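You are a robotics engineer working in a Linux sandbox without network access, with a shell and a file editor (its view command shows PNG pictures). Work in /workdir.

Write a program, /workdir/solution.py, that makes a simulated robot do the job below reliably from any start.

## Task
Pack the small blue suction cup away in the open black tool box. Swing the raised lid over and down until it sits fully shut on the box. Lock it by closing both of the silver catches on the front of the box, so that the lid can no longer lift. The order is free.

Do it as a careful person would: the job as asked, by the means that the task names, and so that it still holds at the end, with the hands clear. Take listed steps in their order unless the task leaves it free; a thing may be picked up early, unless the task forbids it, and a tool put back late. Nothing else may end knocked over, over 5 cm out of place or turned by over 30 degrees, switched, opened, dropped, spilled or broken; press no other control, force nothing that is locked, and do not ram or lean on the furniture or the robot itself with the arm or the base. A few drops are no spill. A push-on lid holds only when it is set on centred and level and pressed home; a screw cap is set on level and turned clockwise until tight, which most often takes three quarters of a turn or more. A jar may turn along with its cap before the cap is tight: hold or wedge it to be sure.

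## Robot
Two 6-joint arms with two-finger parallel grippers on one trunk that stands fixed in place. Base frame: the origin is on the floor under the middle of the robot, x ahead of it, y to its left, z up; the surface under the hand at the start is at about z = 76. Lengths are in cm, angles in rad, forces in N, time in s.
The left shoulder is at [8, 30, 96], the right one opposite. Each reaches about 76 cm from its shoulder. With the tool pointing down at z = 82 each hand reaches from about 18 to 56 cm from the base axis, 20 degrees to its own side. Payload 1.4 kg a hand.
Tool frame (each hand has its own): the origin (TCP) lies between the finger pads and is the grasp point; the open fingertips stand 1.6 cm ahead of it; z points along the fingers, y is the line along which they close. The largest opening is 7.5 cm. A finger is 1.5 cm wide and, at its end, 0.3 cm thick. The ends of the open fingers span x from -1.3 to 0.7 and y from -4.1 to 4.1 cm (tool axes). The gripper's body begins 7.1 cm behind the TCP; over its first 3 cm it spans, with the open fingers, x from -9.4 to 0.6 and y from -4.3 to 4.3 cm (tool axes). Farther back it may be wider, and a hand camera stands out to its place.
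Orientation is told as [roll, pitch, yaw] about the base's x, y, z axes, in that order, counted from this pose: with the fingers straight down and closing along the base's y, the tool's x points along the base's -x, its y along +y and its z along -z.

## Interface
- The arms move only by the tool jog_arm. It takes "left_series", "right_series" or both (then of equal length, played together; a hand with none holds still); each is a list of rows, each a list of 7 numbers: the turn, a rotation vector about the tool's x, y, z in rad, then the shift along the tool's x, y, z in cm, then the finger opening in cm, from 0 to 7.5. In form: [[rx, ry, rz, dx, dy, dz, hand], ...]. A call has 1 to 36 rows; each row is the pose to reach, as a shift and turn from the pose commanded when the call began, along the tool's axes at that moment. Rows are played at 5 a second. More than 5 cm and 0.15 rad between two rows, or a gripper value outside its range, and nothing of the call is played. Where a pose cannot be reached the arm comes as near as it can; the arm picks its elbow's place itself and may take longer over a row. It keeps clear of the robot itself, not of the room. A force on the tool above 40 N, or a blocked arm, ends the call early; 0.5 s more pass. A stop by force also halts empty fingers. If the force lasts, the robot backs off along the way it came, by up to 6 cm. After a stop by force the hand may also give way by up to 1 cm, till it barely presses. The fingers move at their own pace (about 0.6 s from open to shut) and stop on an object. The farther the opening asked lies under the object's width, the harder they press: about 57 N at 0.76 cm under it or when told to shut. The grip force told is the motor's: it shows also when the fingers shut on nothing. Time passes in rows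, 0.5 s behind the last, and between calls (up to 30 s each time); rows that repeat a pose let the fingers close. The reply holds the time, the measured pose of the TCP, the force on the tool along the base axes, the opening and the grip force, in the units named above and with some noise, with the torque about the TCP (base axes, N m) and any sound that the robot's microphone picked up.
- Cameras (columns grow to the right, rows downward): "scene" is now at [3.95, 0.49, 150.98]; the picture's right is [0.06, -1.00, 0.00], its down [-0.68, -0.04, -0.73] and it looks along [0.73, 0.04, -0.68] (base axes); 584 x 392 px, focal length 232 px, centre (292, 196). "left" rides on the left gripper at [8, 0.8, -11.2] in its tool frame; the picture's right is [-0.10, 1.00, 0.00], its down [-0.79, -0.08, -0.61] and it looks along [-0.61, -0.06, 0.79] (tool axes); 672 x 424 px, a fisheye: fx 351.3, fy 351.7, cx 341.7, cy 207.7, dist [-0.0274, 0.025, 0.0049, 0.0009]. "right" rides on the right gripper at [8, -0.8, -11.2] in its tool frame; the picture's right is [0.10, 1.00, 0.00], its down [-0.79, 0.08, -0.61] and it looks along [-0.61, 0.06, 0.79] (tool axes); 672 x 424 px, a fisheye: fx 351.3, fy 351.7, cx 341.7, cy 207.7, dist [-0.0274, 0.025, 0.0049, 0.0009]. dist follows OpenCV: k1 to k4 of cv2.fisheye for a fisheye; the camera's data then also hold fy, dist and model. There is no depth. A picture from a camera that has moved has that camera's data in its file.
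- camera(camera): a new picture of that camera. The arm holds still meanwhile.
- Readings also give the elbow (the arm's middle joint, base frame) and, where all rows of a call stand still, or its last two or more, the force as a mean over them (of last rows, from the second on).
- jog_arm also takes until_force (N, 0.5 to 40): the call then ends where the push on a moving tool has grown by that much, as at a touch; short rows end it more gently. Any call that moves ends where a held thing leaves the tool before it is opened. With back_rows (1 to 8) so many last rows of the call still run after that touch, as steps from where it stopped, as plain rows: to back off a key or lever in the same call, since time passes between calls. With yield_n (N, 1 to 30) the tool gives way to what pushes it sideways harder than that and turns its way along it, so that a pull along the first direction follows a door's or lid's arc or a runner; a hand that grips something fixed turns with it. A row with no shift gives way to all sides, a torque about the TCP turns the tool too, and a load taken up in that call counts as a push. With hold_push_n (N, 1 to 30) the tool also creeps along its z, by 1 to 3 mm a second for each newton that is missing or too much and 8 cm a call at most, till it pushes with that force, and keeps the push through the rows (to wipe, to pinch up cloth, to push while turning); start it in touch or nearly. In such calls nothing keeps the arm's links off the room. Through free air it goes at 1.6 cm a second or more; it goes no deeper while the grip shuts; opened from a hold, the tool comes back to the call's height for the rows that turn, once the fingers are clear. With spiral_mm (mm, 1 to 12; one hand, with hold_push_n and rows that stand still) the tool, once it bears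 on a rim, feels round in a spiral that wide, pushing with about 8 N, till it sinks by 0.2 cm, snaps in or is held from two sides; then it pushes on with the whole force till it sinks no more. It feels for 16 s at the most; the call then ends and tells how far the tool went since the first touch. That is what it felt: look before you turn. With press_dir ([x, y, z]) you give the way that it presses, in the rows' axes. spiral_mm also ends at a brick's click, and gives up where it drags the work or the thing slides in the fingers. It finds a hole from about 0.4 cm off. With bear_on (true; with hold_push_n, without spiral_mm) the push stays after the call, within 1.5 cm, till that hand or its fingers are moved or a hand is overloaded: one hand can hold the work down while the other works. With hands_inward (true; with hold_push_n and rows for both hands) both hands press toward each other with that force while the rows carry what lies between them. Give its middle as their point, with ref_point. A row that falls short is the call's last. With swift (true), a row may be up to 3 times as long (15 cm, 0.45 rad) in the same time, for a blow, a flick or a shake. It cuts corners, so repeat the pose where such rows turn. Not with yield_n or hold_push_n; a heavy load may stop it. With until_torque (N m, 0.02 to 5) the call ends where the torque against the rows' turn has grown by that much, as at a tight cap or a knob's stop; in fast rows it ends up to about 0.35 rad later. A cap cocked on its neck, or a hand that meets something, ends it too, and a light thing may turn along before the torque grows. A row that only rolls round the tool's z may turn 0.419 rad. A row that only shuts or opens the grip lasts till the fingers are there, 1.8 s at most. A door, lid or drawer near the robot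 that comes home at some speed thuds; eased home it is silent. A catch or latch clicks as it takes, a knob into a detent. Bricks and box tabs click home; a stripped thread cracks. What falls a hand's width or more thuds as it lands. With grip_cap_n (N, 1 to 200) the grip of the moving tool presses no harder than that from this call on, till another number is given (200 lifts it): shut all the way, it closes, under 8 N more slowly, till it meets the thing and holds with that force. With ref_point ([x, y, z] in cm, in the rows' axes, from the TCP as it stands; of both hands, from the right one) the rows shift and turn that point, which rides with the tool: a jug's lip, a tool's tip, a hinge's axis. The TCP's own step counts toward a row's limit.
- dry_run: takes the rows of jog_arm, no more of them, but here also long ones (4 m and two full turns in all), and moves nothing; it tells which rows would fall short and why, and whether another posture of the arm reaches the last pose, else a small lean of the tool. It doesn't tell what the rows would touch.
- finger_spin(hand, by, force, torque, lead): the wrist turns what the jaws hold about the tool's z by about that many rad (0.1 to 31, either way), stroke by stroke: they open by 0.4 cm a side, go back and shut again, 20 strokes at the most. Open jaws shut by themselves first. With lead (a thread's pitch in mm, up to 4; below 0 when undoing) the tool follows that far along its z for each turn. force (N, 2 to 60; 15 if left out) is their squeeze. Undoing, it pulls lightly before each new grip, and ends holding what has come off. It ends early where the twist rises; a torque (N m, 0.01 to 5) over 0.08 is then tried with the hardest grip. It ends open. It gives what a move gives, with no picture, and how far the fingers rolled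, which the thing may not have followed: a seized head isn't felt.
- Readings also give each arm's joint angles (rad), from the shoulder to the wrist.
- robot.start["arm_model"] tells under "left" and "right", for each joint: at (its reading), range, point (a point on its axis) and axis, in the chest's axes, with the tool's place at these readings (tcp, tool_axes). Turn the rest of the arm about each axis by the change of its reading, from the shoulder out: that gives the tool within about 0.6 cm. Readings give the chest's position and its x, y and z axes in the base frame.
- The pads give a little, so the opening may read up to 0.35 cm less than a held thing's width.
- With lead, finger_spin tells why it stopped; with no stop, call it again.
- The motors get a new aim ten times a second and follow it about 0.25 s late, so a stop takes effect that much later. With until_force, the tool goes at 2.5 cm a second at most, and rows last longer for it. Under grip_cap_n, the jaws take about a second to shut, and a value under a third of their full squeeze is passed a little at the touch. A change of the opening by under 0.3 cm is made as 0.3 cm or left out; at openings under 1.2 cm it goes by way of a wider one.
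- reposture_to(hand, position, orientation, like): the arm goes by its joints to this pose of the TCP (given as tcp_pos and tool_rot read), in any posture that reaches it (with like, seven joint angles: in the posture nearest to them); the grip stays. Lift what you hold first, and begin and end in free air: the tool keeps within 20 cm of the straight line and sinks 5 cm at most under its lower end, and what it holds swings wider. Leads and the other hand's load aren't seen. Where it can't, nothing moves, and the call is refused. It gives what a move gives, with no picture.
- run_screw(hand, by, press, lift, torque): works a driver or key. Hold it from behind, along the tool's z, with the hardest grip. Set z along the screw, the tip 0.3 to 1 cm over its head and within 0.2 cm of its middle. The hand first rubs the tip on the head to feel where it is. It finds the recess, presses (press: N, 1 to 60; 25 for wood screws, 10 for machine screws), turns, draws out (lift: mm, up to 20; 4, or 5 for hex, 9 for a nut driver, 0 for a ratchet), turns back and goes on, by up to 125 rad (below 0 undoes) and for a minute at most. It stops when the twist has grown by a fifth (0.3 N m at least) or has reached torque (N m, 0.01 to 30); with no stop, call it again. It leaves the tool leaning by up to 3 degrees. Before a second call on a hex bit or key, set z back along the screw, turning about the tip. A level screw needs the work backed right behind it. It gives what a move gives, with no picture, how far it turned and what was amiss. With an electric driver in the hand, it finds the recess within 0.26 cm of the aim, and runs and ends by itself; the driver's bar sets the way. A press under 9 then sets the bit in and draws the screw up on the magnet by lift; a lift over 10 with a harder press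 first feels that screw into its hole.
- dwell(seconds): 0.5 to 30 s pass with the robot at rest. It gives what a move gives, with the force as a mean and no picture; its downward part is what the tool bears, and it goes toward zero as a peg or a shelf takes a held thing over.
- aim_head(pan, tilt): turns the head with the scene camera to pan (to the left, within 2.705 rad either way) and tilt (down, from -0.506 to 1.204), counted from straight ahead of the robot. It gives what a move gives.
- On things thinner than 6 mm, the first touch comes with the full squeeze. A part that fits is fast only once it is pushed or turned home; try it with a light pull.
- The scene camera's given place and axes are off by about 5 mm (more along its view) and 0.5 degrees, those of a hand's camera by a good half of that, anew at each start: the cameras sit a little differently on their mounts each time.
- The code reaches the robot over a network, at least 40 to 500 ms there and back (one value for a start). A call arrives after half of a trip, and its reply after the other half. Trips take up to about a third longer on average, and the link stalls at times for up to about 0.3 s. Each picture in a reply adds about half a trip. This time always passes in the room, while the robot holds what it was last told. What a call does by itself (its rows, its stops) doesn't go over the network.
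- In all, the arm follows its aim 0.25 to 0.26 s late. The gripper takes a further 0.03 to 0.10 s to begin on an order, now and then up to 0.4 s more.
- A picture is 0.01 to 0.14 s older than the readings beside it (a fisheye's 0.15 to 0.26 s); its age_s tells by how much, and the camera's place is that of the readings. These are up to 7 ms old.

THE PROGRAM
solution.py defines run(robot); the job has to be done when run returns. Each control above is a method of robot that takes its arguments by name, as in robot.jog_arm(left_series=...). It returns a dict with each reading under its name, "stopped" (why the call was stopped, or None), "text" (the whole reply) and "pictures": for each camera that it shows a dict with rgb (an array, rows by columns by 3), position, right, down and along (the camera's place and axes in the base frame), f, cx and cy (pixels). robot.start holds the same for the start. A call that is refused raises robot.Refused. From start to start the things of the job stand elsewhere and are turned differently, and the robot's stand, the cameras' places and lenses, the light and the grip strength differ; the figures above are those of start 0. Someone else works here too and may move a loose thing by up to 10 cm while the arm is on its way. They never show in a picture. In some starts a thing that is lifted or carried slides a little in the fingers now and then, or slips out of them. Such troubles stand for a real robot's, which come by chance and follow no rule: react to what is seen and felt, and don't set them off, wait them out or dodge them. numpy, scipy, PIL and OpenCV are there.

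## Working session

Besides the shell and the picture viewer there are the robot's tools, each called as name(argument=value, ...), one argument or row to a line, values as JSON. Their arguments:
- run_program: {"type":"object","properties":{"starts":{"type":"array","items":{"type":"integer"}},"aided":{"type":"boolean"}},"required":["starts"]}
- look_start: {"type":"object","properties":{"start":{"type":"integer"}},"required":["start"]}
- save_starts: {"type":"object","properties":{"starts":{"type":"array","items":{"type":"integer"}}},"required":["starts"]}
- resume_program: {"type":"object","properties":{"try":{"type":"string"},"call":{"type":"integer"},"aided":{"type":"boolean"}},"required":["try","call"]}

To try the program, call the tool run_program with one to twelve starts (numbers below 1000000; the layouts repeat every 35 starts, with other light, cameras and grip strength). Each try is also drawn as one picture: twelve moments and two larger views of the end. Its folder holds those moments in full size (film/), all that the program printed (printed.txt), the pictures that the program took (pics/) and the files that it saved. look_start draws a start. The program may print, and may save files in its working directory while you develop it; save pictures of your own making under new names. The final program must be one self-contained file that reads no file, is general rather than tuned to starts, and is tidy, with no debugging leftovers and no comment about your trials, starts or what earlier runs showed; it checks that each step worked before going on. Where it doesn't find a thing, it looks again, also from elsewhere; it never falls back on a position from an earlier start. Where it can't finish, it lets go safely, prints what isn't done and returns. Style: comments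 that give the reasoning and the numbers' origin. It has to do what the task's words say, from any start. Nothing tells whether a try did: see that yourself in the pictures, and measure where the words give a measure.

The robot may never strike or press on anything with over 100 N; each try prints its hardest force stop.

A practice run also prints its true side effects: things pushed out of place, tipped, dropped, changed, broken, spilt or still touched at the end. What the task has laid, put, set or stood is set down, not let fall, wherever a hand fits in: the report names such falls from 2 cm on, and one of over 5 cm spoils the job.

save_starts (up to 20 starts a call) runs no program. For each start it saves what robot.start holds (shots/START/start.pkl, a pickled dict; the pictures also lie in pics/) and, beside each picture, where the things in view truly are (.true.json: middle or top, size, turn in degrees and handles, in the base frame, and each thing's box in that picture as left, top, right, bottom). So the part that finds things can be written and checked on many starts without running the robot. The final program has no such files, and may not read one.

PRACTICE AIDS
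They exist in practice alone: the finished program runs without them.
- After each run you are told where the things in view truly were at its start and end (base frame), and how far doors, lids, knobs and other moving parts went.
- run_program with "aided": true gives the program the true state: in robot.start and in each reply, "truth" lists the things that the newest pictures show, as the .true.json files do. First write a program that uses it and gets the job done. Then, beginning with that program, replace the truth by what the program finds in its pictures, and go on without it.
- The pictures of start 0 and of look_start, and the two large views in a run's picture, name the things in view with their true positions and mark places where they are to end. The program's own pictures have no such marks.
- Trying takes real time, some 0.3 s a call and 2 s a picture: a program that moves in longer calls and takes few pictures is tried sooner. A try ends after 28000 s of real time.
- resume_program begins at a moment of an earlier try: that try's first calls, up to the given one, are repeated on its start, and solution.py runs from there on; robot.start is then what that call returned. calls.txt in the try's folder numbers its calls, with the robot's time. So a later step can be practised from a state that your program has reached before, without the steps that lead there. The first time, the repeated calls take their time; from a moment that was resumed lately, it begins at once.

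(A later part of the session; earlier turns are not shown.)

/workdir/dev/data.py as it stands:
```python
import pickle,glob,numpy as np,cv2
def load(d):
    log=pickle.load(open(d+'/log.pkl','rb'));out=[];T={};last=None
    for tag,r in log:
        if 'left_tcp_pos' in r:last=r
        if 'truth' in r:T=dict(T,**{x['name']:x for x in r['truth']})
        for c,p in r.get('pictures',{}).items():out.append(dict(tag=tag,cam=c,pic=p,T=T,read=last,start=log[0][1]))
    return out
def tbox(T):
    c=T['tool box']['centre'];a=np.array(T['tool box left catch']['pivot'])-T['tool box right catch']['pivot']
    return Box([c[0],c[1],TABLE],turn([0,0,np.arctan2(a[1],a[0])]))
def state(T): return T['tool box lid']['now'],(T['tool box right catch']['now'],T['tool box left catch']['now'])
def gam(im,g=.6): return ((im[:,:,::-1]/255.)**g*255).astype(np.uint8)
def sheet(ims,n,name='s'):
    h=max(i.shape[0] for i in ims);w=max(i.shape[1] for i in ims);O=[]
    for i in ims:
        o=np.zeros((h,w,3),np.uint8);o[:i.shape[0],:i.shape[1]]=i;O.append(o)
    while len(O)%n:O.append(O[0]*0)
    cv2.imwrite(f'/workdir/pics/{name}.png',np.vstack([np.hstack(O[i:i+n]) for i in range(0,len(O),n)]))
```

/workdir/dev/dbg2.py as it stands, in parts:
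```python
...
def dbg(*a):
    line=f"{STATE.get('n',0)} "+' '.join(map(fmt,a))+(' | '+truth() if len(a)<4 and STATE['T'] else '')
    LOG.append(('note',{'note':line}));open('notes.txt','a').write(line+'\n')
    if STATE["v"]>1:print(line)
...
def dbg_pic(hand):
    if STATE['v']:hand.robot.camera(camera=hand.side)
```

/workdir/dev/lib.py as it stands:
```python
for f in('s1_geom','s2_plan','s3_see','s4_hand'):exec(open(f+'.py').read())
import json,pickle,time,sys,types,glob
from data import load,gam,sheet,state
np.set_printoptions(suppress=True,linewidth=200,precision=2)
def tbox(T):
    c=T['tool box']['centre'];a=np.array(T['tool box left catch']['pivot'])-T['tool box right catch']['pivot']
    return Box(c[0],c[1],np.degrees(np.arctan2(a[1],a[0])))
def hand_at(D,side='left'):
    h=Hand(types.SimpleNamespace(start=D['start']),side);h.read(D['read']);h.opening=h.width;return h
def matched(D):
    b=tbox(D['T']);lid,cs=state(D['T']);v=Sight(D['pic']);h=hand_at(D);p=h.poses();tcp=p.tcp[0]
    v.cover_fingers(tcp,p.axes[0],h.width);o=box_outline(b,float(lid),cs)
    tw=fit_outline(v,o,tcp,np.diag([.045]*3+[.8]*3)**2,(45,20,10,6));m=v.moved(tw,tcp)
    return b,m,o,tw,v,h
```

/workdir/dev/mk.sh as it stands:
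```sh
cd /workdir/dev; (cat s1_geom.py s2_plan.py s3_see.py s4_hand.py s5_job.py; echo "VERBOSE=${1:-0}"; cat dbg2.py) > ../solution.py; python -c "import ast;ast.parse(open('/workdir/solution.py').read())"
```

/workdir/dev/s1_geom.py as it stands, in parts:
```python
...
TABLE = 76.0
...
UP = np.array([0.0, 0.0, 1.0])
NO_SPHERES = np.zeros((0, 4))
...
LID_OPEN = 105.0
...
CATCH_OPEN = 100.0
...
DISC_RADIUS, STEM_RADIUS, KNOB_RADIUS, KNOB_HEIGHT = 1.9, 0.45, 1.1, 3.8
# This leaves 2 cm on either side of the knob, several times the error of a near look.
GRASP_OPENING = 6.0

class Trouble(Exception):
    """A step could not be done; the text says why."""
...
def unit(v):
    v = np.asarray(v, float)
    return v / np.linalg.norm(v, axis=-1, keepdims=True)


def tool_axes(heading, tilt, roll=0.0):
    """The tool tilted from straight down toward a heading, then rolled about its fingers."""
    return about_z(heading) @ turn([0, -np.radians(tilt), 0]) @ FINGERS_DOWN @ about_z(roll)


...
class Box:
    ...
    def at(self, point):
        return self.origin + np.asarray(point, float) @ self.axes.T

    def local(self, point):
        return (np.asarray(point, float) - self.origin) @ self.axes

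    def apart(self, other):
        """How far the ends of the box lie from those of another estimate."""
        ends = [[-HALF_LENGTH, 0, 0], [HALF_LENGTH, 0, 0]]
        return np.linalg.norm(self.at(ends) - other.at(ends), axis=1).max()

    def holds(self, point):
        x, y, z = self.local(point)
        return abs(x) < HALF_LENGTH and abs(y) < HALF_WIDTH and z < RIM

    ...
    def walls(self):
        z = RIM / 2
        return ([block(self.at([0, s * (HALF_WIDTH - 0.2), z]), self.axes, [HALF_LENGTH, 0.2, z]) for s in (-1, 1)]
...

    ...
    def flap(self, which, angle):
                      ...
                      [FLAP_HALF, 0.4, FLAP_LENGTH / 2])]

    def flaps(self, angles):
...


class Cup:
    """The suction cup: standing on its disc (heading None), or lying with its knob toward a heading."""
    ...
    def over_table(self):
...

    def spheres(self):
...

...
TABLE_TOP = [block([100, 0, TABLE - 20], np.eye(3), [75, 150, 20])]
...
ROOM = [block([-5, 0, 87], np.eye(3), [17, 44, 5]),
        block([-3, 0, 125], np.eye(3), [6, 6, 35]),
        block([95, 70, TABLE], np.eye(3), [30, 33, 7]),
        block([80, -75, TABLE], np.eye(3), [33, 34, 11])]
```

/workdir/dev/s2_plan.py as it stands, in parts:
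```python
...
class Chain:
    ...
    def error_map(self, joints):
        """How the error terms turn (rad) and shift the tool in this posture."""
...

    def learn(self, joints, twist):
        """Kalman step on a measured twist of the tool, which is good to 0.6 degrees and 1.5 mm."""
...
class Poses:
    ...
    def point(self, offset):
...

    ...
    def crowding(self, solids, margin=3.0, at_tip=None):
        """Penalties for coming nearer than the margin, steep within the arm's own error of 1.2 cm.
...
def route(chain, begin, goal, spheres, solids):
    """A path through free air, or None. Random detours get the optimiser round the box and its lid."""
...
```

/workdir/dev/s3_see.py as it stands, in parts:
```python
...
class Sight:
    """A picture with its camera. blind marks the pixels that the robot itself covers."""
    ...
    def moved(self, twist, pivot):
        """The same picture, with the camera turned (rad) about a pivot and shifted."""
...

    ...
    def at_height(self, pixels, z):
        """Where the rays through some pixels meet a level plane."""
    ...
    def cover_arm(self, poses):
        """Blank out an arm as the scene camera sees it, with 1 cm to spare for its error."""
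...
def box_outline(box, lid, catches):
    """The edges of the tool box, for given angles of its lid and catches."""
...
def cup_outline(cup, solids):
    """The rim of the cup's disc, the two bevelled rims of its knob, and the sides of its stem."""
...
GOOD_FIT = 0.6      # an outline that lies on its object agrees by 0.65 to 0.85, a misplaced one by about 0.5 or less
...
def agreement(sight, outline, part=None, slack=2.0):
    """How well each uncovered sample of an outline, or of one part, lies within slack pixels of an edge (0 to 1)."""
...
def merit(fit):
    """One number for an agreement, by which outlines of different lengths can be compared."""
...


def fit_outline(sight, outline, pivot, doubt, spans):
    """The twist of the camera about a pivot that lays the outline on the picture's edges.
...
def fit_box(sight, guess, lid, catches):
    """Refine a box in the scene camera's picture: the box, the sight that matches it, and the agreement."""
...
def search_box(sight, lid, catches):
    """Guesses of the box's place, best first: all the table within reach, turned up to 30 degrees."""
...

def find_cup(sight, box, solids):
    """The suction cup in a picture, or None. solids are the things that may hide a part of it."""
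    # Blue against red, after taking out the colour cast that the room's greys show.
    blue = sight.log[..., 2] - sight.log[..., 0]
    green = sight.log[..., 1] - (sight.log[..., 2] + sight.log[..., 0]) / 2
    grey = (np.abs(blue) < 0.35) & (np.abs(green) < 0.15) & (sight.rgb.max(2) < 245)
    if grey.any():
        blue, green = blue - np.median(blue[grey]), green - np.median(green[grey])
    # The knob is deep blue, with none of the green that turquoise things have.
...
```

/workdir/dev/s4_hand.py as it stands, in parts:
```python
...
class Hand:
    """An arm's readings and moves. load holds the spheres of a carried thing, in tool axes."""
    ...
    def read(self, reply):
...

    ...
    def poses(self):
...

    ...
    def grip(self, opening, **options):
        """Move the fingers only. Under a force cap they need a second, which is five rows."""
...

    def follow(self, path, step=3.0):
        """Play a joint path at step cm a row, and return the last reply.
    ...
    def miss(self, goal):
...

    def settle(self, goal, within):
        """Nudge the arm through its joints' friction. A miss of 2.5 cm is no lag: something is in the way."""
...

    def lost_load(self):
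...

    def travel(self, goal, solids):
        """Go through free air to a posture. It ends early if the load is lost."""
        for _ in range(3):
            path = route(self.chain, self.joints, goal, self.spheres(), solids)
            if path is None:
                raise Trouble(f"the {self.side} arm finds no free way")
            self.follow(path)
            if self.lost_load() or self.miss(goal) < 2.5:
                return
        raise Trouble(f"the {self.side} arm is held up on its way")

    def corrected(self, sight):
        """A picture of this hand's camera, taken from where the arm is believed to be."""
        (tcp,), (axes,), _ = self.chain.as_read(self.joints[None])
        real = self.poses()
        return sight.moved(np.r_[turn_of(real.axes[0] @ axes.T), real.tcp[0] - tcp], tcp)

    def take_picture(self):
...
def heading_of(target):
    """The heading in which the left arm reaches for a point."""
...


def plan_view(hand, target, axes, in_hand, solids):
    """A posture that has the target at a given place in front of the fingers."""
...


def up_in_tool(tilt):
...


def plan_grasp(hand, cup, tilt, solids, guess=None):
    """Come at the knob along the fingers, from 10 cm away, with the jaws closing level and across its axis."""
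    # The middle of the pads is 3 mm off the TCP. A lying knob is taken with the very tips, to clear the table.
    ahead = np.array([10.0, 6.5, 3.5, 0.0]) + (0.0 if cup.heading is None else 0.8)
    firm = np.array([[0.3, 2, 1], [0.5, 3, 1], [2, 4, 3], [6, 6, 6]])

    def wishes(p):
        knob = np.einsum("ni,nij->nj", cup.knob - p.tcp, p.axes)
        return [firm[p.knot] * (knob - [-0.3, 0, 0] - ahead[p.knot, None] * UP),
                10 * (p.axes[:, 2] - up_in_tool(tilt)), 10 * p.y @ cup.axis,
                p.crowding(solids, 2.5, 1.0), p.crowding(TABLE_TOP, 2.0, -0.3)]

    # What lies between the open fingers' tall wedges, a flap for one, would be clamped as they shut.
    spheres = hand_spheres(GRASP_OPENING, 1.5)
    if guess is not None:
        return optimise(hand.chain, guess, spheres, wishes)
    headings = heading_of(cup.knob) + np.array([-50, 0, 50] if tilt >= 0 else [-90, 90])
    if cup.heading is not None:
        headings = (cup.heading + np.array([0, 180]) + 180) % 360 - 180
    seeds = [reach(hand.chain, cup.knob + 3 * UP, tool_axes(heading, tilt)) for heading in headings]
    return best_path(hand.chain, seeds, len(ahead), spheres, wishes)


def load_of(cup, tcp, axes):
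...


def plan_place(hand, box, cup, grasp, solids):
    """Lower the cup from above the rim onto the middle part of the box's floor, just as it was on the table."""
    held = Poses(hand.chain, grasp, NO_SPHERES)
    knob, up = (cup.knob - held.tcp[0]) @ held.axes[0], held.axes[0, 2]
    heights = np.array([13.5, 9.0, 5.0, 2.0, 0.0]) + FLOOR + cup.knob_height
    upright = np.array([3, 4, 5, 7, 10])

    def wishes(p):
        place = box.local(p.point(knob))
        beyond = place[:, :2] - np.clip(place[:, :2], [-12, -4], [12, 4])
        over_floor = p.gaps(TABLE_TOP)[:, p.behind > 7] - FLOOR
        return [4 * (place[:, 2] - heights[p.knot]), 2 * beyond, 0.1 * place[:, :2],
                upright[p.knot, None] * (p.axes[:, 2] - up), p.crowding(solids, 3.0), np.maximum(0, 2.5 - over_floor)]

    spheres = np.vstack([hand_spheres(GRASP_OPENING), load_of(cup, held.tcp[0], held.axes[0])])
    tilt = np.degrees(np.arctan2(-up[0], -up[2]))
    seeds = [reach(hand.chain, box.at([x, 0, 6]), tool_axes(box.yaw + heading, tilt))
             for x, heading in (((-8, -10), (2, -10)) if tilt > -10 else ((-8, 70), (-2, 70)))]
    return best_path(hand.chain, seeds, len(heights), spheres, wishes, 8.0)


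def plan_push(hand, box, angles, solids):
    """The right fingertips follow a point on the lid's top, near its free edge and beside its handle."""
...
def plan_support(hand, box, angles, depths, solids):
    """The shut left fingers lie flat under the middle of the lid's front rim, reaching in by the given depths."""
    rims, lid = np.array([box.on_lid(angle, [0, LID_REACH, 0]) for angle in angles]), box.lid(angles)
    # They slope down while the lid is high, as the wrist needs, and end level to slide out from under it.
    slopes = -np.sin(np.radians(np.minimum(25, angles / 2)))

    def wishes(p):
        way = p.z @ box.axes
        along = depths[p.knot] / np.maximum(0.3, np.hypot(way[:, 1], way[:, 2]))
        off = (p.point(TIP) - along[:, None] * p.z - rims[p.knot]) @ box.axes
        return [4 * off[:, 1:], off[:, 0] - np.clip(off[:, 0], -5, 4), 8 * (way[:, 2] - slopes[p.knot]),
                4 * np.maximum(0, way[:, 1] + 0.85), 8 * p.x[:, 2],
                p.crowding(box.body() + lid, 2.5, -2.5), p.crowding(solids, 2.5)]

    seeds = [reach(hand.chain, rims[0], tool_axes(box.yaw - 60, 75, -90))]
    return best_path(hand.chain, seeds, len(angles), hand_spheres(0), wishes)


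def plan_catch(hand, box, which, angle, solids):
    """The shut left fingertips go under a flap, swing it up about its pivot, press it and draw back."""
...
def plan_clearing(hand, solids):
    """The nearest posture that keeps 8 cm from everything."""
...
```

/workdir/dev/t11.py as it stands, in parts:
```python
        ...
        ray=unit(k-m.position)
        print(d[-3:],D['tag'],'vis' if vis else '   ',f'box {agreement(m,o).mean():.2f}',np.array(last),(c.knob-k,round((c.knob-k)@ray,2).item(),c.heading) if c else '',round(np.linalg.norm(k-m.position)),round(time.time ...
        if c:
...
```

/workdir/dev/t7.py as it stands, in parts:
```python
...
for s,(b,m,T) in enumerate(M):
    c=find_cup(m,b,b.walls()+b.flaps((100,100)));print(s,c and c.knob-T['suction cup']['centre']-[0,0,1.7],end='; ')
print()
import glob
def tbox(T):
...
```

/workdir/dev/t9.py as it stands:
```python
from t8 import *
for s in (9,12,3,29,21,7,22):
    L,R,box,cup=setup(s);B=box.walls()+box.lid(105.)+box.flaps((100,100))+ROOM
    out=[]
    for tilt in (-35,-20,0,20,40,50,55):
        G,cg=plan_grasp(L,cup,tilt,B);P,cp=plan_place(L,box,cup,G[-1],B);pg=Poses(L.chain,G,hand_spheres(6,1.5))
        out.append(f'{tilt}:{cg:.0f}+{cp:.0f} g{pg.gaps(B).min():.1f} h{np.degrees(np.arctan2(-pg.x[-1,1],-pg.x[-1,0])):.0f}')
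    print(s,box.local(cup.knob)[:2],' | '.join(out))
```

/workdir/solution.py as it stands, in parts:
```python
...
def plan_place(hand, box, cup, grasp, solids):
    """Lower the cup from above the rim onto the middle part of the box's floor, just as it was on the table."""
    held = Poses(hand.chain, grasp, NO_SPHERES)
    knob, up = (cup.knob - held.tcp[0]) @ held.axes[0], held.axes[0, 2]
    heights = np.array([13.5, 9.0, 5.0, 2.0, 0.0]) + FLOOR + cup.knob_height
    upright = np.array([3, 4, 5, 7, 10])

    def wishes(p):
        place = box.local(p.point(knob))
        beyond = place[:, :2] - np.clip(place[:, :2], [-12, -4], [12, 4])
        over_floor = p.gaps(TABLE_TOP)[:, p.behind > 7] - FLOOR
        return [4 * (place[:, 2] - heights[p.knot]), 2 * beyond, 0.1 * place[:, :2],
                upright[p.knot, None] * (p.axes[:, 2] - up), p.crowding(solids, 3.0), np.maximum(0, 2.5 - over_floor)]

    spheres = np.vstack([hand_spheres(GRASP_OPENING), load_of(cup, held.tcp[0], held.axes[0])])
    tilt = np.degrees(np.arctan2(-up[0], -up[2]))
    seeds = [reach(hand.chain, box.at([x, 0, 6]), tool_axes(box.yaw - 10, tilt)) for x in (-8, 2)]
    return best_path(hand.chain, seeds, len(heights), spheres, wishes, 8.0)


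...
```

View /workdir/pics/s.png

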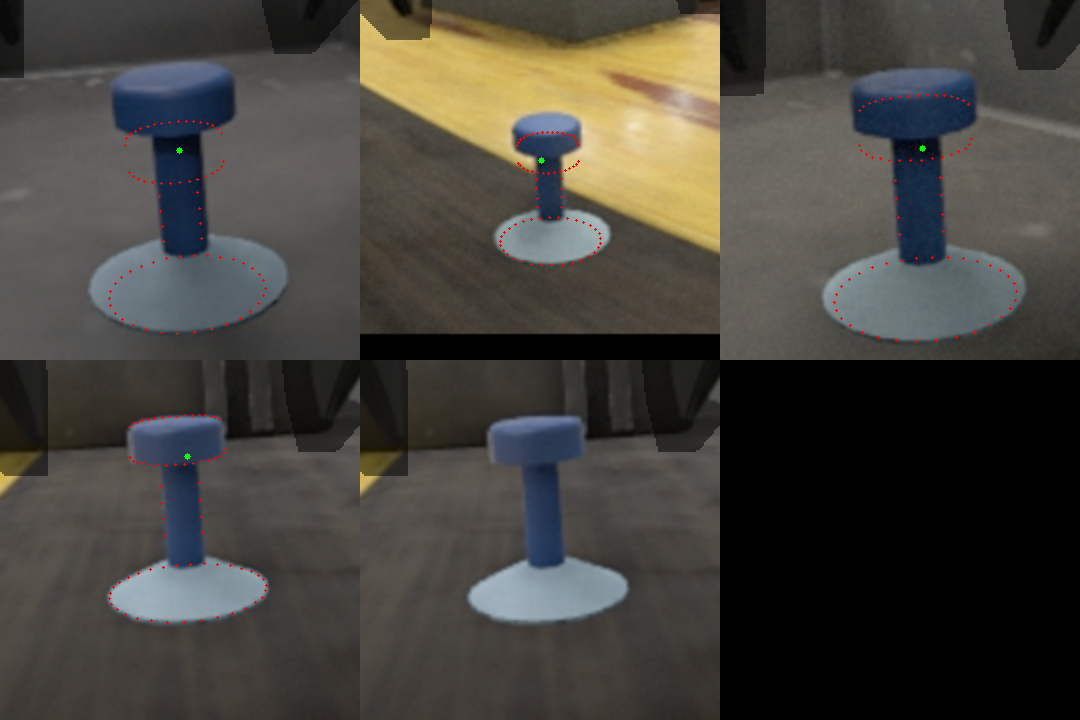

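```bash
cd /workdir/dev; export OMP_NUM_THREADS=1; python - <<'EOF'
s=open('s3_see.py').read()
a=s.index("def find_cup")
s=s[:a]+'''def at_hand(box, point):
    """Whether a point lies where the left hand can get at it: in the box, or on the table in front of it."""
    return box.holds(point) or (box.local(point)[1] > 0 and 20 < point[0] < 82 and point[1] < 55)


def blue_spots(sight):
    """Patches with the colour of the cup's knob and stem, largest first: the thickest place and the area of each."""
    # Blue against red, after taking out the colour cast that the room's greys show.
    blue = sight.log[..., 2] - sight.log[..., 0]
    green = sight.log[..., 1] - (sight.log[..., 2] + sight.log[..., 0]) / 2
    grey = (np.abs(blue) < 0.35) & (np.abs(green) < 0.15) & (sight.rgb.max(2) < 245)
    if grey.any():
        blue, green = blue - np.median(blue[grey]), green - np.median(green[grey])
    # The knob has a blue of 0.5 or more, three times the disc's, and none of the green of turquoise things.
    count, labels, stats, _ = cv2.connectedComponentsWithStats(((blue > 0.3) & (green < 0.1)).astype(np.uint8))
    for label in 1 + np.argsort(-stats[1:count, cv2.CC_STAT_AREA])[:30]:
        patch = labels == label
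        depth = np.percentile(blue[patch], 90)
        core = patch & (blue > 0.55 * depth)
        if depth > 0.4 and np.median(green[core]) < 0.06:
            thickness = cv2.distanceTransform(core.astype(np.uint8), cv2.DIST_L2, 5)
            yield np.argwhere(thickness > 0.85 * thickness.max()).mean(0)[::-1], core.sum()


def knob_area(sight, place):
    return np.pi * (KNOB_RADIUS * sight.focal[0] / np.linalg.norm(place - sight.position)) ** 2


def guess_cup(sight, box):
    """Where to look for the cup, or None. To the scene camera it is a few blurred pixels, with no shape to fit."""
    for pixel, area in blue_spots(sight):
        place = sight.at_height(pixel, TABLE + 3)
        if at_hand(box, place) and 0.2 < area / knob_area(sight, place) < 4:
            return Cup(place + 0.8 * UP)
    return None


def find_cup(sight, box, solids):
    """The cup in a picture of the hand's camera, or None. solids are the things that may hide a part of it."""
    fits = [(None, GOOD_FIT)]
    for pixel, area in blue_spots(sight):
        ray = unit(sight.at_height(pixel, TABLE) - sight.position)
        places = [place for place in sight.position + np.geomspace(9, 60, 55)[:, None] * ray
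                  if -1 < place[2] - TABLE < 6 and at_hand(box, place) and 0.2 < area / knob_area(sight, place) < 4]
        # Standing is by far the likeliest, and from some sides a lying cup looks much the same.
        for heading in [None, *range(0, 360, 30)]:
            cup, fit = fit_cup(sight, places, heading, max(2.0, np.sqrt(area) / 7), solids)
            if heading is None and fit > 0.75:
                return cup
            fits.append((cup, fit - 0.04 * (heading is not None)))
    return max(fits, key=lambda entry: entry[1])[0]


def fit_cup(sight, places, heading, slack, solids):
    """Fit a cup whose knob or stem is near one of some places along a ray: the cup and its agreement."""
    axis = Cup(UP, heading).axis
    guesses = [Cup(place + up * axis, heading) for place in places for up in (0, 0.7, 1.4)]
    guesses = [cup for cup in guesses if abs(cup.over_table()) < 1.6]
    if not guesses:
        return None, 0.0
    # From low down, the table's height leaves the distance open; then the size in the picture tells it.
    guess = max(guesses, key=lambda cup: merit(agreement(sight, cup_outline(cup, solids), slack=slack))
                - cup.over_table() ** 2)
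    # The guess is unsure by 3 mm across the ray, by a tenth along it and by 7 mm in height.
    ray = guess.knob - sight.position
    certainty = np.linalg.inv(0.3 ** 2 * np.eye(3) + 0.1 ** 2 * np.outer(ray, ray)) + np.diag(UP) / 0.7 ** 2
    doubt = np.diag([1e-6, 1e-6, 1e-6 if heading is None else 0.2 ** 2, 0, 0, 0])
    doubt[3:, 3:] = np.linalg.inv(certainty)
    twist = fit_outline(sight, cup_outline(guess, solids), guess.knob, doubt, (int(4 * slack), 8, 4))
    cup = Cup(guess.knob - twist[3:], None if heading is None else heading - np.degrees(twist[2]))
    fit = agreement(sight, cup_outline(cup, solids))
    return cup, fit.mean() if len(fit) > 30 else 0.0


'''
open('s3_see.py','w').write(s)
s=open('t11.py').read().replace("np.array(last)","np.array([last[0],max(last[1:],default=0)]) if last else ''")
open('t11.py','w').write(s)
s=open('t7.py').read();s=s[:s.index("import glob")].replace("find_cup(m,b,b.walls()+b.flaps((100,100)))","guess_cup(m,b)").replace("c and c.knob-T['suction cup']['centre']-[0,0,1.7]","c and np.linalg.norm(c.knob-T['suction cup']['centre']-[0,0,1.7]).round(1)")
open('t7.py','w').write(s)
EOF
python t7.py; python -W ignore t11.py 010_start0 011_start12 011_start33 011_start6 2>&1 | cut -c1-110
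```

```text
0 0.9; 1 0.4; 2 1.5; 3 0.4; 4 0.4; 5 0.5; 6 0.7; 7 0.7; 8 0.3; 9 None; 10 1.1; 11 1.0; 12 1.5; 13 0.8; 14 0.4; 15 0.8; 16 1.4; 17 0.9; 18 1.0; 19 0.4; 20 0.7; 21 0.5; 22 1.3; 23 0.7; 24 1.0; 25 0.2; 26 0.4; 27 0.8; 28 0.9; 29 0.7; 30 0.6; 31 0.8; 32 0.2; 33 0.7; 34 1.6; 
rt0 9 vis box 0.77 [0.79 0.  ] (array([ 0.71, -0.09, -0.71]), 0.97, None) 30 0.1
rt0 12 vis box 0.69 [0.82 0.  ] (array([-0.59,  0.42,  0.49]), -0.65, None) 22 0.1
rt0 18 vis box 0.70 [0.82 0.  ] (array([0.15, 0.46, 0.37]), -0.57, None) 17 0.1
rt0 42 vis box 0.63 [0.79 0.  ] (array([ 0.06, -0.06, -0.05]), 0.1, None) 34 0.1
rt0 52 vis box 0.71 [0.7  0.46] (array([-0.01,  0.04,  0.09]), -0.09, None) 37 0.5
t12 9 vis box 0.74 [0.77 0.  ] (array([ 0.36,  0.18, -0.2 ]), 0.31, None) 42 0.1
t12 12 vis box 0.72 [0.78 0.  ] (array([ 0.19,  0.11, -0.25]), 0.23, None) 31 0.1
t12 15 vis box 0.71 [0.78 0.  ] (array([ 1.4 , -0.3 , -0.83]), 1.63, None) 45 0.1
t12 18 vis box 0.61 [0.78 0.  ] (array([ 0.06,  0.2 , -0.2 ]), 0.18, None) 42 0.1
t12 21 vis box 0.74 [0.77 0.  ] (array([ 0.09, -0.11, -0.02]), 0.14, None) 41 0.1
t12 24 vis box 0.67 [0.73 0.64] (array([-0.07,  0.14,  0.09]), -0.17, None) 31 0.6
t12 27 vis box 0.64 [0.8 0. ] (array([0.05, 0.18, 0.26]), -0.27, None) 22 0.1
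t12 31 vis box 0.66 [0.73 0.41] (array([0.01, 0.24, 0.18]), -0.26, None) 16 0.5
t12 38 vis box 0.52 [0.52 0.  ]  18 0.4
t33 12 vis box 0.76 [0.83 0.  ] (array([0.07, 0.29, 0.03]), -0.06, None) 31 0.1
t33 15 vis box 0.71 [0.87 0.  ] (array([-0.26,  0.02,  0.69]), -0.31, None) 23 0.1
t33 19 vis box 0.70 [0.83 0.  ] (array([-0.13, -0.06,  0.57]), -0.06, None) 16 0.1
t33 28 vis box 0.76 [0.81 0.  ] (array([0.18, 0.23, 0.03]), 0.04, None) 31 0.1
t33 31 vis box 0.70 [0.87 0.  ] (array([-0.2 ,  0.02,  0.67]), -0.29, None) 23 0.1
t33 37 vis box 0.71 [0.81 0.  ] (array([-0.14, -0.  ,  0.43]), -0.07, None) 16 0.1
t33 51 vis box 0.72 [0.8 0. ] (array([-0.55,  0.04, -0.01]), -0.53, None) 13 0.1
rt6 12 vis box 0.78 [0.87 0.  ] (array([-0.05,  0.26,  0.23]), -0.26, None) 31 0.1
rt6 15 vis box nan [0.   0.87] (array([-0.  , -0.59, -0.01]), -0.44, None) 23 0.1
rt6 20 vis box nan [0.   0.82] (array([-0.1 , -0.37,  0.15]), -0.39, None) 16 0.1
rt6 26 vis box nan [0. 0.]  12 0.0
rt6 35 vis box 0.64 [0.84 0.  ] (array([-0.62, -0.06, -0.2 ]), -0.46, None) 13 0.1
rt6 46 vis box 0.74 [0.65 0.7 ] (array([ 0.61, -0.56, -2.15]), 2.3, np.float64(329.0630857610282)) 35 0.4
```

```bash
cd /workdir/dev; export OMP_NUM_THREADS=1; python - <<'EOF'
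s=open('s1_geom.py').read()
s=s.replace('''# This leaves 2 cm on either side of the knob, several times the error of a near look.
GRASP_OPENING = 6.0''','''# This leaves 1.4 cm on either side of the knob, three times the error of a near look.
GRASP_OPENING = 5.0''')
open('s1_geom.py','w').write(s)
s=open('s4_hand.py').read()
a=s.index("def plan_grasp");b=s.index("    # What lies between")
s=s[:a]+'''def plan_grasp(hand, cup, tilt, solids, guess=None):
    """Come at the knob along the fingers, from 10 cm away, with the jaws closing level and across its axis."""
    # The middle of the pads is 3 mm off the TCP. The knob may sit up to 8 mm nearer the
    # fingertips where room is short, and does so when it lies, to clear the table.
    ahead = np.array([10.0, 6.5, 3.5, 0.0])[:, None] * UP + [-0.3, 0, 0]
    least = 0.0 if cup.heading is None else 0.7
    firm = np.array([[0.3, 2, 1], [0.5, 3, 1], [2, 4, 3], [6, 6, 8]])

    def wishes(p):
        off = np.einsum("ni,nij->nj", cup.knob - p.tcp, p.axes) - ahead[p.knot]
        return [firm[p.knot] * (off - np.clip(off[:, 2:], least, 0.8) * UP), off[:, 2] - least,
                10 * (p.axes[:, 2] - up_in_tool(tilt)), 10 * p.y @ cup.axis,
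                p.crowding(solids, 2.5, 1.0), p.crowding(TABLE_TOP, 2.0, -0.3)]

'''+s[b:]
s=s.replace("np.array([-50, 0, 50] if tilt >= 0 else [-90, 90])","np.array([-60, -10, 40])")
s=s.replace('''tool_axes(box.yaw + heading, tilt))
             for x, heading in (((-8, -10), (2, -10)) if tilt > -10 else ((-8, 70), (-2, 70)))]''','''tool_axes(box.yaw - 10, tilt)) for x in (-8, 2)]''')
a=s.index("    def travel(");b=s.index("    def corrected")
s=s[:a]+'''    def travel(self, goal, solids):
        """Go through free air to a posture; False if the arm did not get there."""
        path = route(self.chain, self.joints, goal, self.spheres(), solids)
        if path is not None:
            self.follow(path)
        return self.miss(goal) < 2.5

'''+s[b:]
s=s.replace('''    # They slope down while the lid is high, as the wrist needs, and end level to slide out from under it.
    slopes = -np.sin(np.radians(np.minimum(25, angles / 2)))''','''    # They slope down by 25 degrees while the lid is high, as the wrist needs. At the end
    # they slope by their own taper, so that the lid slides down to their very tips.
    slopes = -np.sin(np.radians(np.clip(angles / 2, 7, 25)))''')
open('s4_hand.py','w').write(s)
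EOF
sed -i 's/(-35,-20,0,20,40,50,55)/(20,40,50,55)/; s/hand_spheres(6,1.5)/hand_spheres(5,1.5)/; s/ h{np.degrees/ k{(cup.knob-pg.tcp[-1])@pg.z[-1]:.1f} t{pg.gaps(TABLE_TOP).min():.1f} h{np.degrees/' t9.py; python t9.py
cat > s5_job.py <<'EOF'
# ---------------------------------------------------------------------------
# The job
# ---------------------------------------------------------------------------

# Head aims (pan, tilt in rad): the middle of the table, then each side of it.
HEAD_AIMS = [(0.0, 0.85), (0.4, 0.8), (-0.4, 0.8)]
# Views of the left hand: a point in the box's frame, and the tool's heading and tilt.
FRONT_VIEW = ([-2, 12, 10], -45, 40)
SEARCH_VIEWS = [([-4, 22, 4], -20, 30), ([-3, 0, 6], -30, 25), ([-12, 14, 4], -80, 45),
                ([10, 14, 4], -55, 50), ([-8, 34, 4], 20, 25), ([-24, 10, 4], -80, 25)]
# The lid's centre of mass passes over its hinge at about 68 degrees; from there on it falls by
# itself. So the left fingers wait at 62, and the right ones push well past that as the left give way.
PUSH_ANGLES = np.array([128.0, 115, 105, 95, 85, 78, 71, 64, 57])
SUPPORT_ANGLES = np.array([62.0, 62, 55, 48, 40, 30, 20, 12, 6, 3, 1.5, 0.5, 0.5, 0.5])
SUPPORT_DEPTHS = np.array([-4.0] + [2.5] * 8 + [2, 1.5, 0.5, -2.5, -6])


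class Job:
    """The steps of the job, and what is known about the things on the table."""

    def __init__(self, robot):
        self.robot, self.left, self.right = robot, Hand(robot, "left"), Hand(robot, "right")
        self.box, self.cup, self.grasp_path = None, None, None
        self.lid, self.catches = LID_OPEN, [CATCH_OPEN, CATCH_OPEN]

    def box_solids(self):
        body = self.box.walls() if self.lid else self.box.body()
        return body + self.box.lid(self.lid) + self.box.flaps(self.catches)

    def around(self, hand):
        """The obstacles of a hand, but for the table and the cup."""
        return self.box_solids() + ROOM + (self.right if hand is self.left else self.left).solids()

    def travel(self, hand, goal):
        """Go to a posture, unless the load is lost on the way. If held up, look whether the box has moved."""
        for _ in range(2):
            cup = self.cup.solids() if self.cup and not len(hand.load) else []
            if hand.travel(goal, self.around(hand) + TABLE_TOP + cup) or hand.lost_load():
                return
            self.survey()
        raise Trouble(f"the {hand.side} arm finds no free way")

    # -- Looking ------------------------------------------------------------

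    def survey(self, lids=None):
        """Find the box anew with the scene camera, as someone may have moved it. Returns the matched picture.

        lids are the angles that the lid may have, if that is in doubt.
        """
        for pan, tilt in HEAD_AIMS:
            reply = self.robot.aim_head(pan=pan, tilt=tilt)
            sight = Sight(self.robot.camera(camera="scene")["pictures"]["scene"])
            for hand in (self.left, self.right):
                hand.read(reply)
                sight.cover_arm(hand.poses())
            fits = [(lid, *fit_box(sight, guess, lid, self.catches)) for lid in lids or [self.lid]
                    for guess in search_box(sight, lid, self.catches) + ([self.box] if self.box else [])]
            lid, box, matched, fit = max(fits, key=lambda entry: merit(entry[3]))
            dbg('survey', lid, box.origin[:2], box.yaw, len(fit), fit.mean(), self.box and box.apart(self.box), np.array([merit(f[3]) for f in fits]).round())
            if len(fit) > 60 and fit.mean() > GOOD_FIT:
                self.lid = lid
                # The left arm is matched to the estimate in use, so a change within this fit's noise is left out.
                if self.box is None or box.apart(self.box) > 1.5:
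                    self.box = box
                    self.left.chain.doubt[6:8, 6:8] += np.eye(2)
                return matched
        raise Trouble("the tool box is not to be seen")

    def look(self):
        """A picture from the left hand, and whether it shows the box where expected. If so, the arm's error is measured."""
        hand = self.left
        picture = hand.take_picture()
        sight, tcp = hand.corrected(picture), hand.poses().tcp[0]
        slopes = hand.chain.error_map(hand.joints)
        doubt = slopes @ hand.chain.doubt @ slopes.T + np.diag([0.02] * 3 + [0.4] * 3) ** 2
        outline = box_outline(self.box, self.lid, self.catches)
        twist = fit_outline(sight, outline, tcp, doubt, (45, 20, 10, 6))
        fit = agreement(sight.moved(twist, tcp), outline)
        matched = len(fit) > 50 and fit.mean() > GOOD_FIT
        dbg('look', np.degrees(twist[:3]), twist[3:], len(fit), len(fit) and fit.mean())
        if matched:
            hand.chain.learn(hand.joints, twist)
        return hand.corrected(picture), matched

    def go_to_view(self, point, heading, tilt):
        """Bring a point of the box's frame into the left camera's view, 30 cm from the lens and clear of the fingers."""
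        path, _ = plan_view(self.left, self.box.at(point), tool_axes(self.box.yaw + heading, tilt),
                            np.array([-5.0, 0, 17]), self.around(self.left) + TABLE_TOP)
        self.travel(self.left, path[0])

    def match_arm(self):
        """Measure the left arm's error against the front of the box."""
        point, heading, tilt = FRONT_VIEW
        for swing in (0, -15, 15):
            self.go_to_view(point, heading + swing, tilt)
            sight, matched = self.look()
            if matched:
                return sight
            self.survey()
        raise Trouble("the left hand's camera cannot make out the tool box")

    def cup_in(self, sight):
        cup = find_cup(sight, self.box, self.box_solids())
        dbg('cup', cup and (cup.knob, cup.heading))
        return cup

    def search_cup(self):
        """Find the cup with the left hand's camera, beginning where the scene camera points."""
        self.cup = guess_cup(self.survey(), self.box)
        views = [(self.box.local(self.cup.knob), heading_of(self.cup.knob) - 15, 35)] if self.cup else []
        cup = self.cup_in(self.match_arm())
        for view in views + SEARCH_VIEWS:
            if cup is None:
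                self.go_to_view(*view)
                cup = self.cup_in(self.look()[0])
        if cup is None:
            raise Trouble("the suction cup is not to be seen")
        self.cup = cup

    # -- The cup ------------------------------------------------------------

    def pack_cup(self):
        self.cup = guess_cup(self.survey(), self.box)
        self.park_right()
        for _ in range(8):
            self.search_cup()
            if self.box.holds(self.cup.knob) or (self.pick_cup() and self.place_cup()):
                self.cup = None
                return
        raise Trouble("the suction cup would not go into the box")

    def park_right(self):
        """Bring the right hand behind the lid, out of the left one's way. Returns its path for tipping the lid."""
        path, _ = plan_push(self.right, self.box, PUSH_ANGLES, self.box.body() + ROOM + TABLE_TOP)
        self.travel(self.right, path[0])
        self.right.grip(0.0, grip_cap_n=20)
        return path

    def pick_cup(self):
        """Take the cup by its knob. False if it was not where expected or did not come along."""
        hand, solids = self.left, self.around(self.left)
        plans = []
        # The tilt must also suit the way down into the box. Beyond 55 degrees the camera would touch the table.
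        for tilt in (0, 15, 30, 40, 48, 55):
            path, cost = plan_grasp(hand, self.cup, tilt, solids)
            plans.append((cost + plan_place(hand, self.box, self.cup, path[-1], solids)[1], tilt, path))
        cost, tilt, path = min(plans, key=lambda plan: plan[0])
        dbg('grasp plan', tilt, cost)
        # A cost of 60 means a miss of about 1 cm, or no room at all.
        if cost > 60:
            raise Trouble("the suction cup is out of the hand's reach")
        hand.opening = GRASP_OPENING
        self.travel(hand, path[0])
        # Look from 10 and from 3.5 cm. If the cup has been moved, the grasp is planned afresh.
        for knot, way_on, slack in ((0, slice(1, 3), 2.5), (2, slice(3, 4), 1.5)):
            cup = self.cup_in(self.look()[0])
            if cup is None or np.linalg.norm(cup.knob - self.cup.knob) > slack:
                hand.follow(path[knot::-1], 1.5)
                return False
            self.cup = cup
            path, _ = plan_grasp(hand, cup, tilt, solids, path)
            hand.follow(path[way_on], 1.0)
            hand.settle(path[way_on][-1], 0.2)
        self.grasp_path = np.vstack([path[:-1], hand.joints])
        dbg('grasp')
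        # 25 N is far more than its weight needs, and leaves a reserve against slipping.
        hand.grip(0.0, grip_cap_n=25)
        held = hand.poses()
        hand.load = load_of(self.cup, held.tcp[0], held.axes[0])
        dbg('gripped', hand.width)
        # Anything wider than the knob is not the cup, and must not be pulled.
        if hand.lost_load() or hand.width > 2 * KNOB_RADIUS + 0.3:
            self.let_go()
        hand.follow(path[-2::-1], 1.5)
        dbg('lifted', hand.width, dbg_pic(hand))
        if hand.lost_load():
            self.let_go()
        return len(hand.load) > 0

    def let_go(self):
        self.left.load = NO_SPHERES
        self.left.grip(GRASP_OPENING)

    def place_cup(self):
        """Stand the held cup in the box. True once it is seen in there."""
        hand, planned_for = self.left, None
        # Look once more from above the box, in case it was moved while the arm was on its way.
        while planned_for is not self.box and not hand.lost_load():
            planned_for = self.box
            path, cost = plan_place(hand, self.box, self.cup, self.grasp_path[-1], self.around(hand))
            dbg('place plan', cost)
            self.travel(hand, path[0])
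            self.survey()
        if hand.lost_load():
            self.let_go()
            return False
        hand.follow(path[1:-1], 1.5)
        hand.follow(path[-1:], 0.6)
        hand.settle(path[-1], 0.4)
        dbg('placed', hand.width)
        self.let_go()
        hand.follow(path[-2:1:-1], 1.5)
        self.cup = self.cup_in(hand.corrected(hand.take_picture()))
        hand.follow(path[1::-1], 1.5)
        return self.cup is not None and self.box.holds(self.cup.knob)

    # -- The lid ------------------------------------------------------------

    def shut_lid(self):
        self.left.grip(0.0)
        for _ in range(4):
            self.match_arm()
            self.lower_lid()
            self.survey([0.0, LID_OPEN])
            if self.lid == 0:
                return
        raise Trouble("the lid would not come down")

    def lower_lid(self):
        """The right hand tips the lid onto the left fingers, which let it down and slide out from under it."""
        left, right = self.left, self.right

        def support_path():
            solids = self.box.flaps(self.catches) + ROOM + TABLE_TOP
            return plan_support(left, self.box, SUPPORT_ANGLES, SUPPORT_DEPTHS, solids)[0]

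        push = self.park_right()
        self.travel(left, support_path()[0])
        self.look()
        planned_for = self.box
        self.survey()
        if self.box is not planned_for:
            return
        support = support_path()
        left.follow(support[1:2], 1.5)
        left.settle(support[1], 0.3)
        right.follow(push[1:-2], 1.0)
        right.follow(push[-2:-1], 0.5)
        dbg('pushed')
        left.follow(support[2:4], 1.0)
        right.follow(push[-1:], 0.5)
        dbg('tipped')
        left.follow(support[4:8], 1.0)
        left.follow(support[8:11], 0.6)
        dbg('low')
        # Drawn out at 1.5 cm a second, the tapered fingers let the lid sink to within 6 mm of the rim.
        left.follow(support[11:12], 0.3)
        dbg('lower')
        left.follow(support[12:13], 0.3)
        left.follow(support[13:], 1.5)
        right.follow(push[-2::-1])
        dbg('down')

    # -- The catches --------------------------------------------------------

    def close_catch(self, which):
        hand = self.left
        for _ in range(4):
            self.travel(hand, self.catch_path(which)[-1])
            if not self.look()[1]:
                self.survey()
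                self.match_arm()
            path = self.catch_path(which)
            self.travel(hand, path[0])
            hand.follow(path[1:3], 1.0)
            hand.settle(path[2], 0.3)
            # Each short stretch makes up for the lag of the one before. Near the end the flap snaps home.
            clicked = False
            for stretch in (path[3:5], path[5:7], path[7:9], path[9:11], path[11:12]):
                if not clicked:
                    clicked = "click" in hand.follow(stretch, 0.5)["text"]
                    dbg('swing', clicked, hand.miss(stretch[-1]))
            hand.follow(path[-1:], 1.5)
            before, self.catches[which] = self.catches[which], 0.0
            angle = self.open_angle(self.look()[0], which)
            if clicked and angle is None:
                return
            self.catches[which] = before if angle is None else angle
        raise Trouble("a catch would not close")

    def catch_path(self, which):
        solids = self.box.flap(1 - which, self.catches[1 - which]) + ROOM + TABLE_TOP + self.right.solids()
        path, cost = plan_catch(self.left, self.box, which, self.catches[which], solids)
        dbg('catch plan', cost)
        return path

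    def open_angle(self, sight, which):
        """The angle at which a flap is seen to stand open, or None. Under 25 degrees it would have snapped shut."""
        def fit_at(angle):
            catches = [angle if part == which else known for part, known in enumerate(self.catches)]
            return agreement(sight, box_outline(self.box, self.lid, catches), which)
        angle = max(np.arange(25, CATCH_OPEN + 1, 5), key=lambda angle: merit(fit_at(angle)))
        fit = fit_at(angle)
        dbg('angle', which, angle, len(fit), len(fit) and fit.mean())
        return angle if len(fit) > 8 and fit.mean() > GOOD_FIT else None

    # -- The end ------------------------------------------------------------

    def stand_clear(self):
        """Put the cup back if it is still held, and draw both hands away from everything."""
        if len(self.left.load):
            self.travel(self.left, self.grasp_path[0])
            self.left.follow(self.grasp_path[1:], 1.0)
            self.let_go()
            self.left.follow(self.grasp_path[-2::-1], 1.5)
        for hand in (self.left, self.right):
            self.travel(hand, plan_clearing(hand, self.around(hand) + TABLE_TOP)[0][0])


def run(robot):
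    job = Job(robot)
    steps = [("pack the suction cup", job.pack_cup), ("shut the lid", job.shut_lid),
             ("close the near catch", lambda: job.close_catch(0)), ("close the far catch", lambda: job.close_catch(1))]
    try:
        while steps:
            steps[0][1]()
            steps.pop(0)
    except (Trouble, robot.Refused) as trouble:
        print(f"Stopped: {trouble}. Not done: {', '.join(name for name, _ in steps)}.")
    try:
        if job.box:
            job.stand_clear()
    except (Trouble, robot.Refused) as trouble:
        print(f"Not done: moving the hands clear ({trouble}).")
EOF
sh mk.sh 1
```

```text
9 [-7.1 14.4] 20:22+1 g-0.3 k0.9 t2.8 h-127 | 40:6+1 g0.2 k0.8 t2.9 h-121 | 50:3+2 g0.7 k0.8 t1.9 h-116 | 55:2+2 g0.8 k0.8 t1.2 h-115
12 [11.8 15.8] 20:40+2 g0.3 k0.9 t2.8 h-89 | 40:10+2 g0.8 k0.8 t2.3 h-89 | 50:4+2 g1.1 k0.8 t1.4 h-88 | 55:2+2 g1.1 k0.8 t1.1 h-88
3 [-19.5  14.7] 20:5+8 g0.9 k0.8 t2.9 h-76 | 40:1+2 g1.9 k0.1 t2.4 h-83 | 50:1+1 g1.9 k0.1 t2.4 h-88 | 55:1+1 g1.9 k0.1 t1.3 h-91
29 [-1.2 14.3] 20:8+7 g0.9 k0.8 t2.8 h-59 | 40:0+1 g1.8 k0.2 t2.5 h-81 | 50:0+1 g2.7 k0.0 t2.3 h-83 | 55:0+1 g2.7 k0.1 t1.3 h-83
21 [-15.4  18.4] 20:2+2 g1.5 k0.6 t2.7 h-45 | 40:1+1 g2.0 k0.2 t2.5 h-87 | 50:1+1 g2.0 k0.1 t2.3 h-105 | 55:1+2 g2.1 k0.1 t1.3 h-108
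7 [-12.5  18.1] 20:6+8 g0.8 k0.8 t2.9 h-83 | 40:1+1 g1.7 k0.4 t2.6 h-85 | 50:0+1 g2.2 k0.1 t2.3 h-94 | 55:0+1 g2.6 k0.1 t1.3 h-92
22 [ 1.6 17.8] 20:1+4 g2.5 k0.1 t2.3 h-13 | 40:0+1 g4.2 k0.0 t2.4 h-70 | 50:0+1 g4.6 k0.0 t2.3 h-74 | 55:1+2 g4.5 k0.1 t1.3 h-74
```

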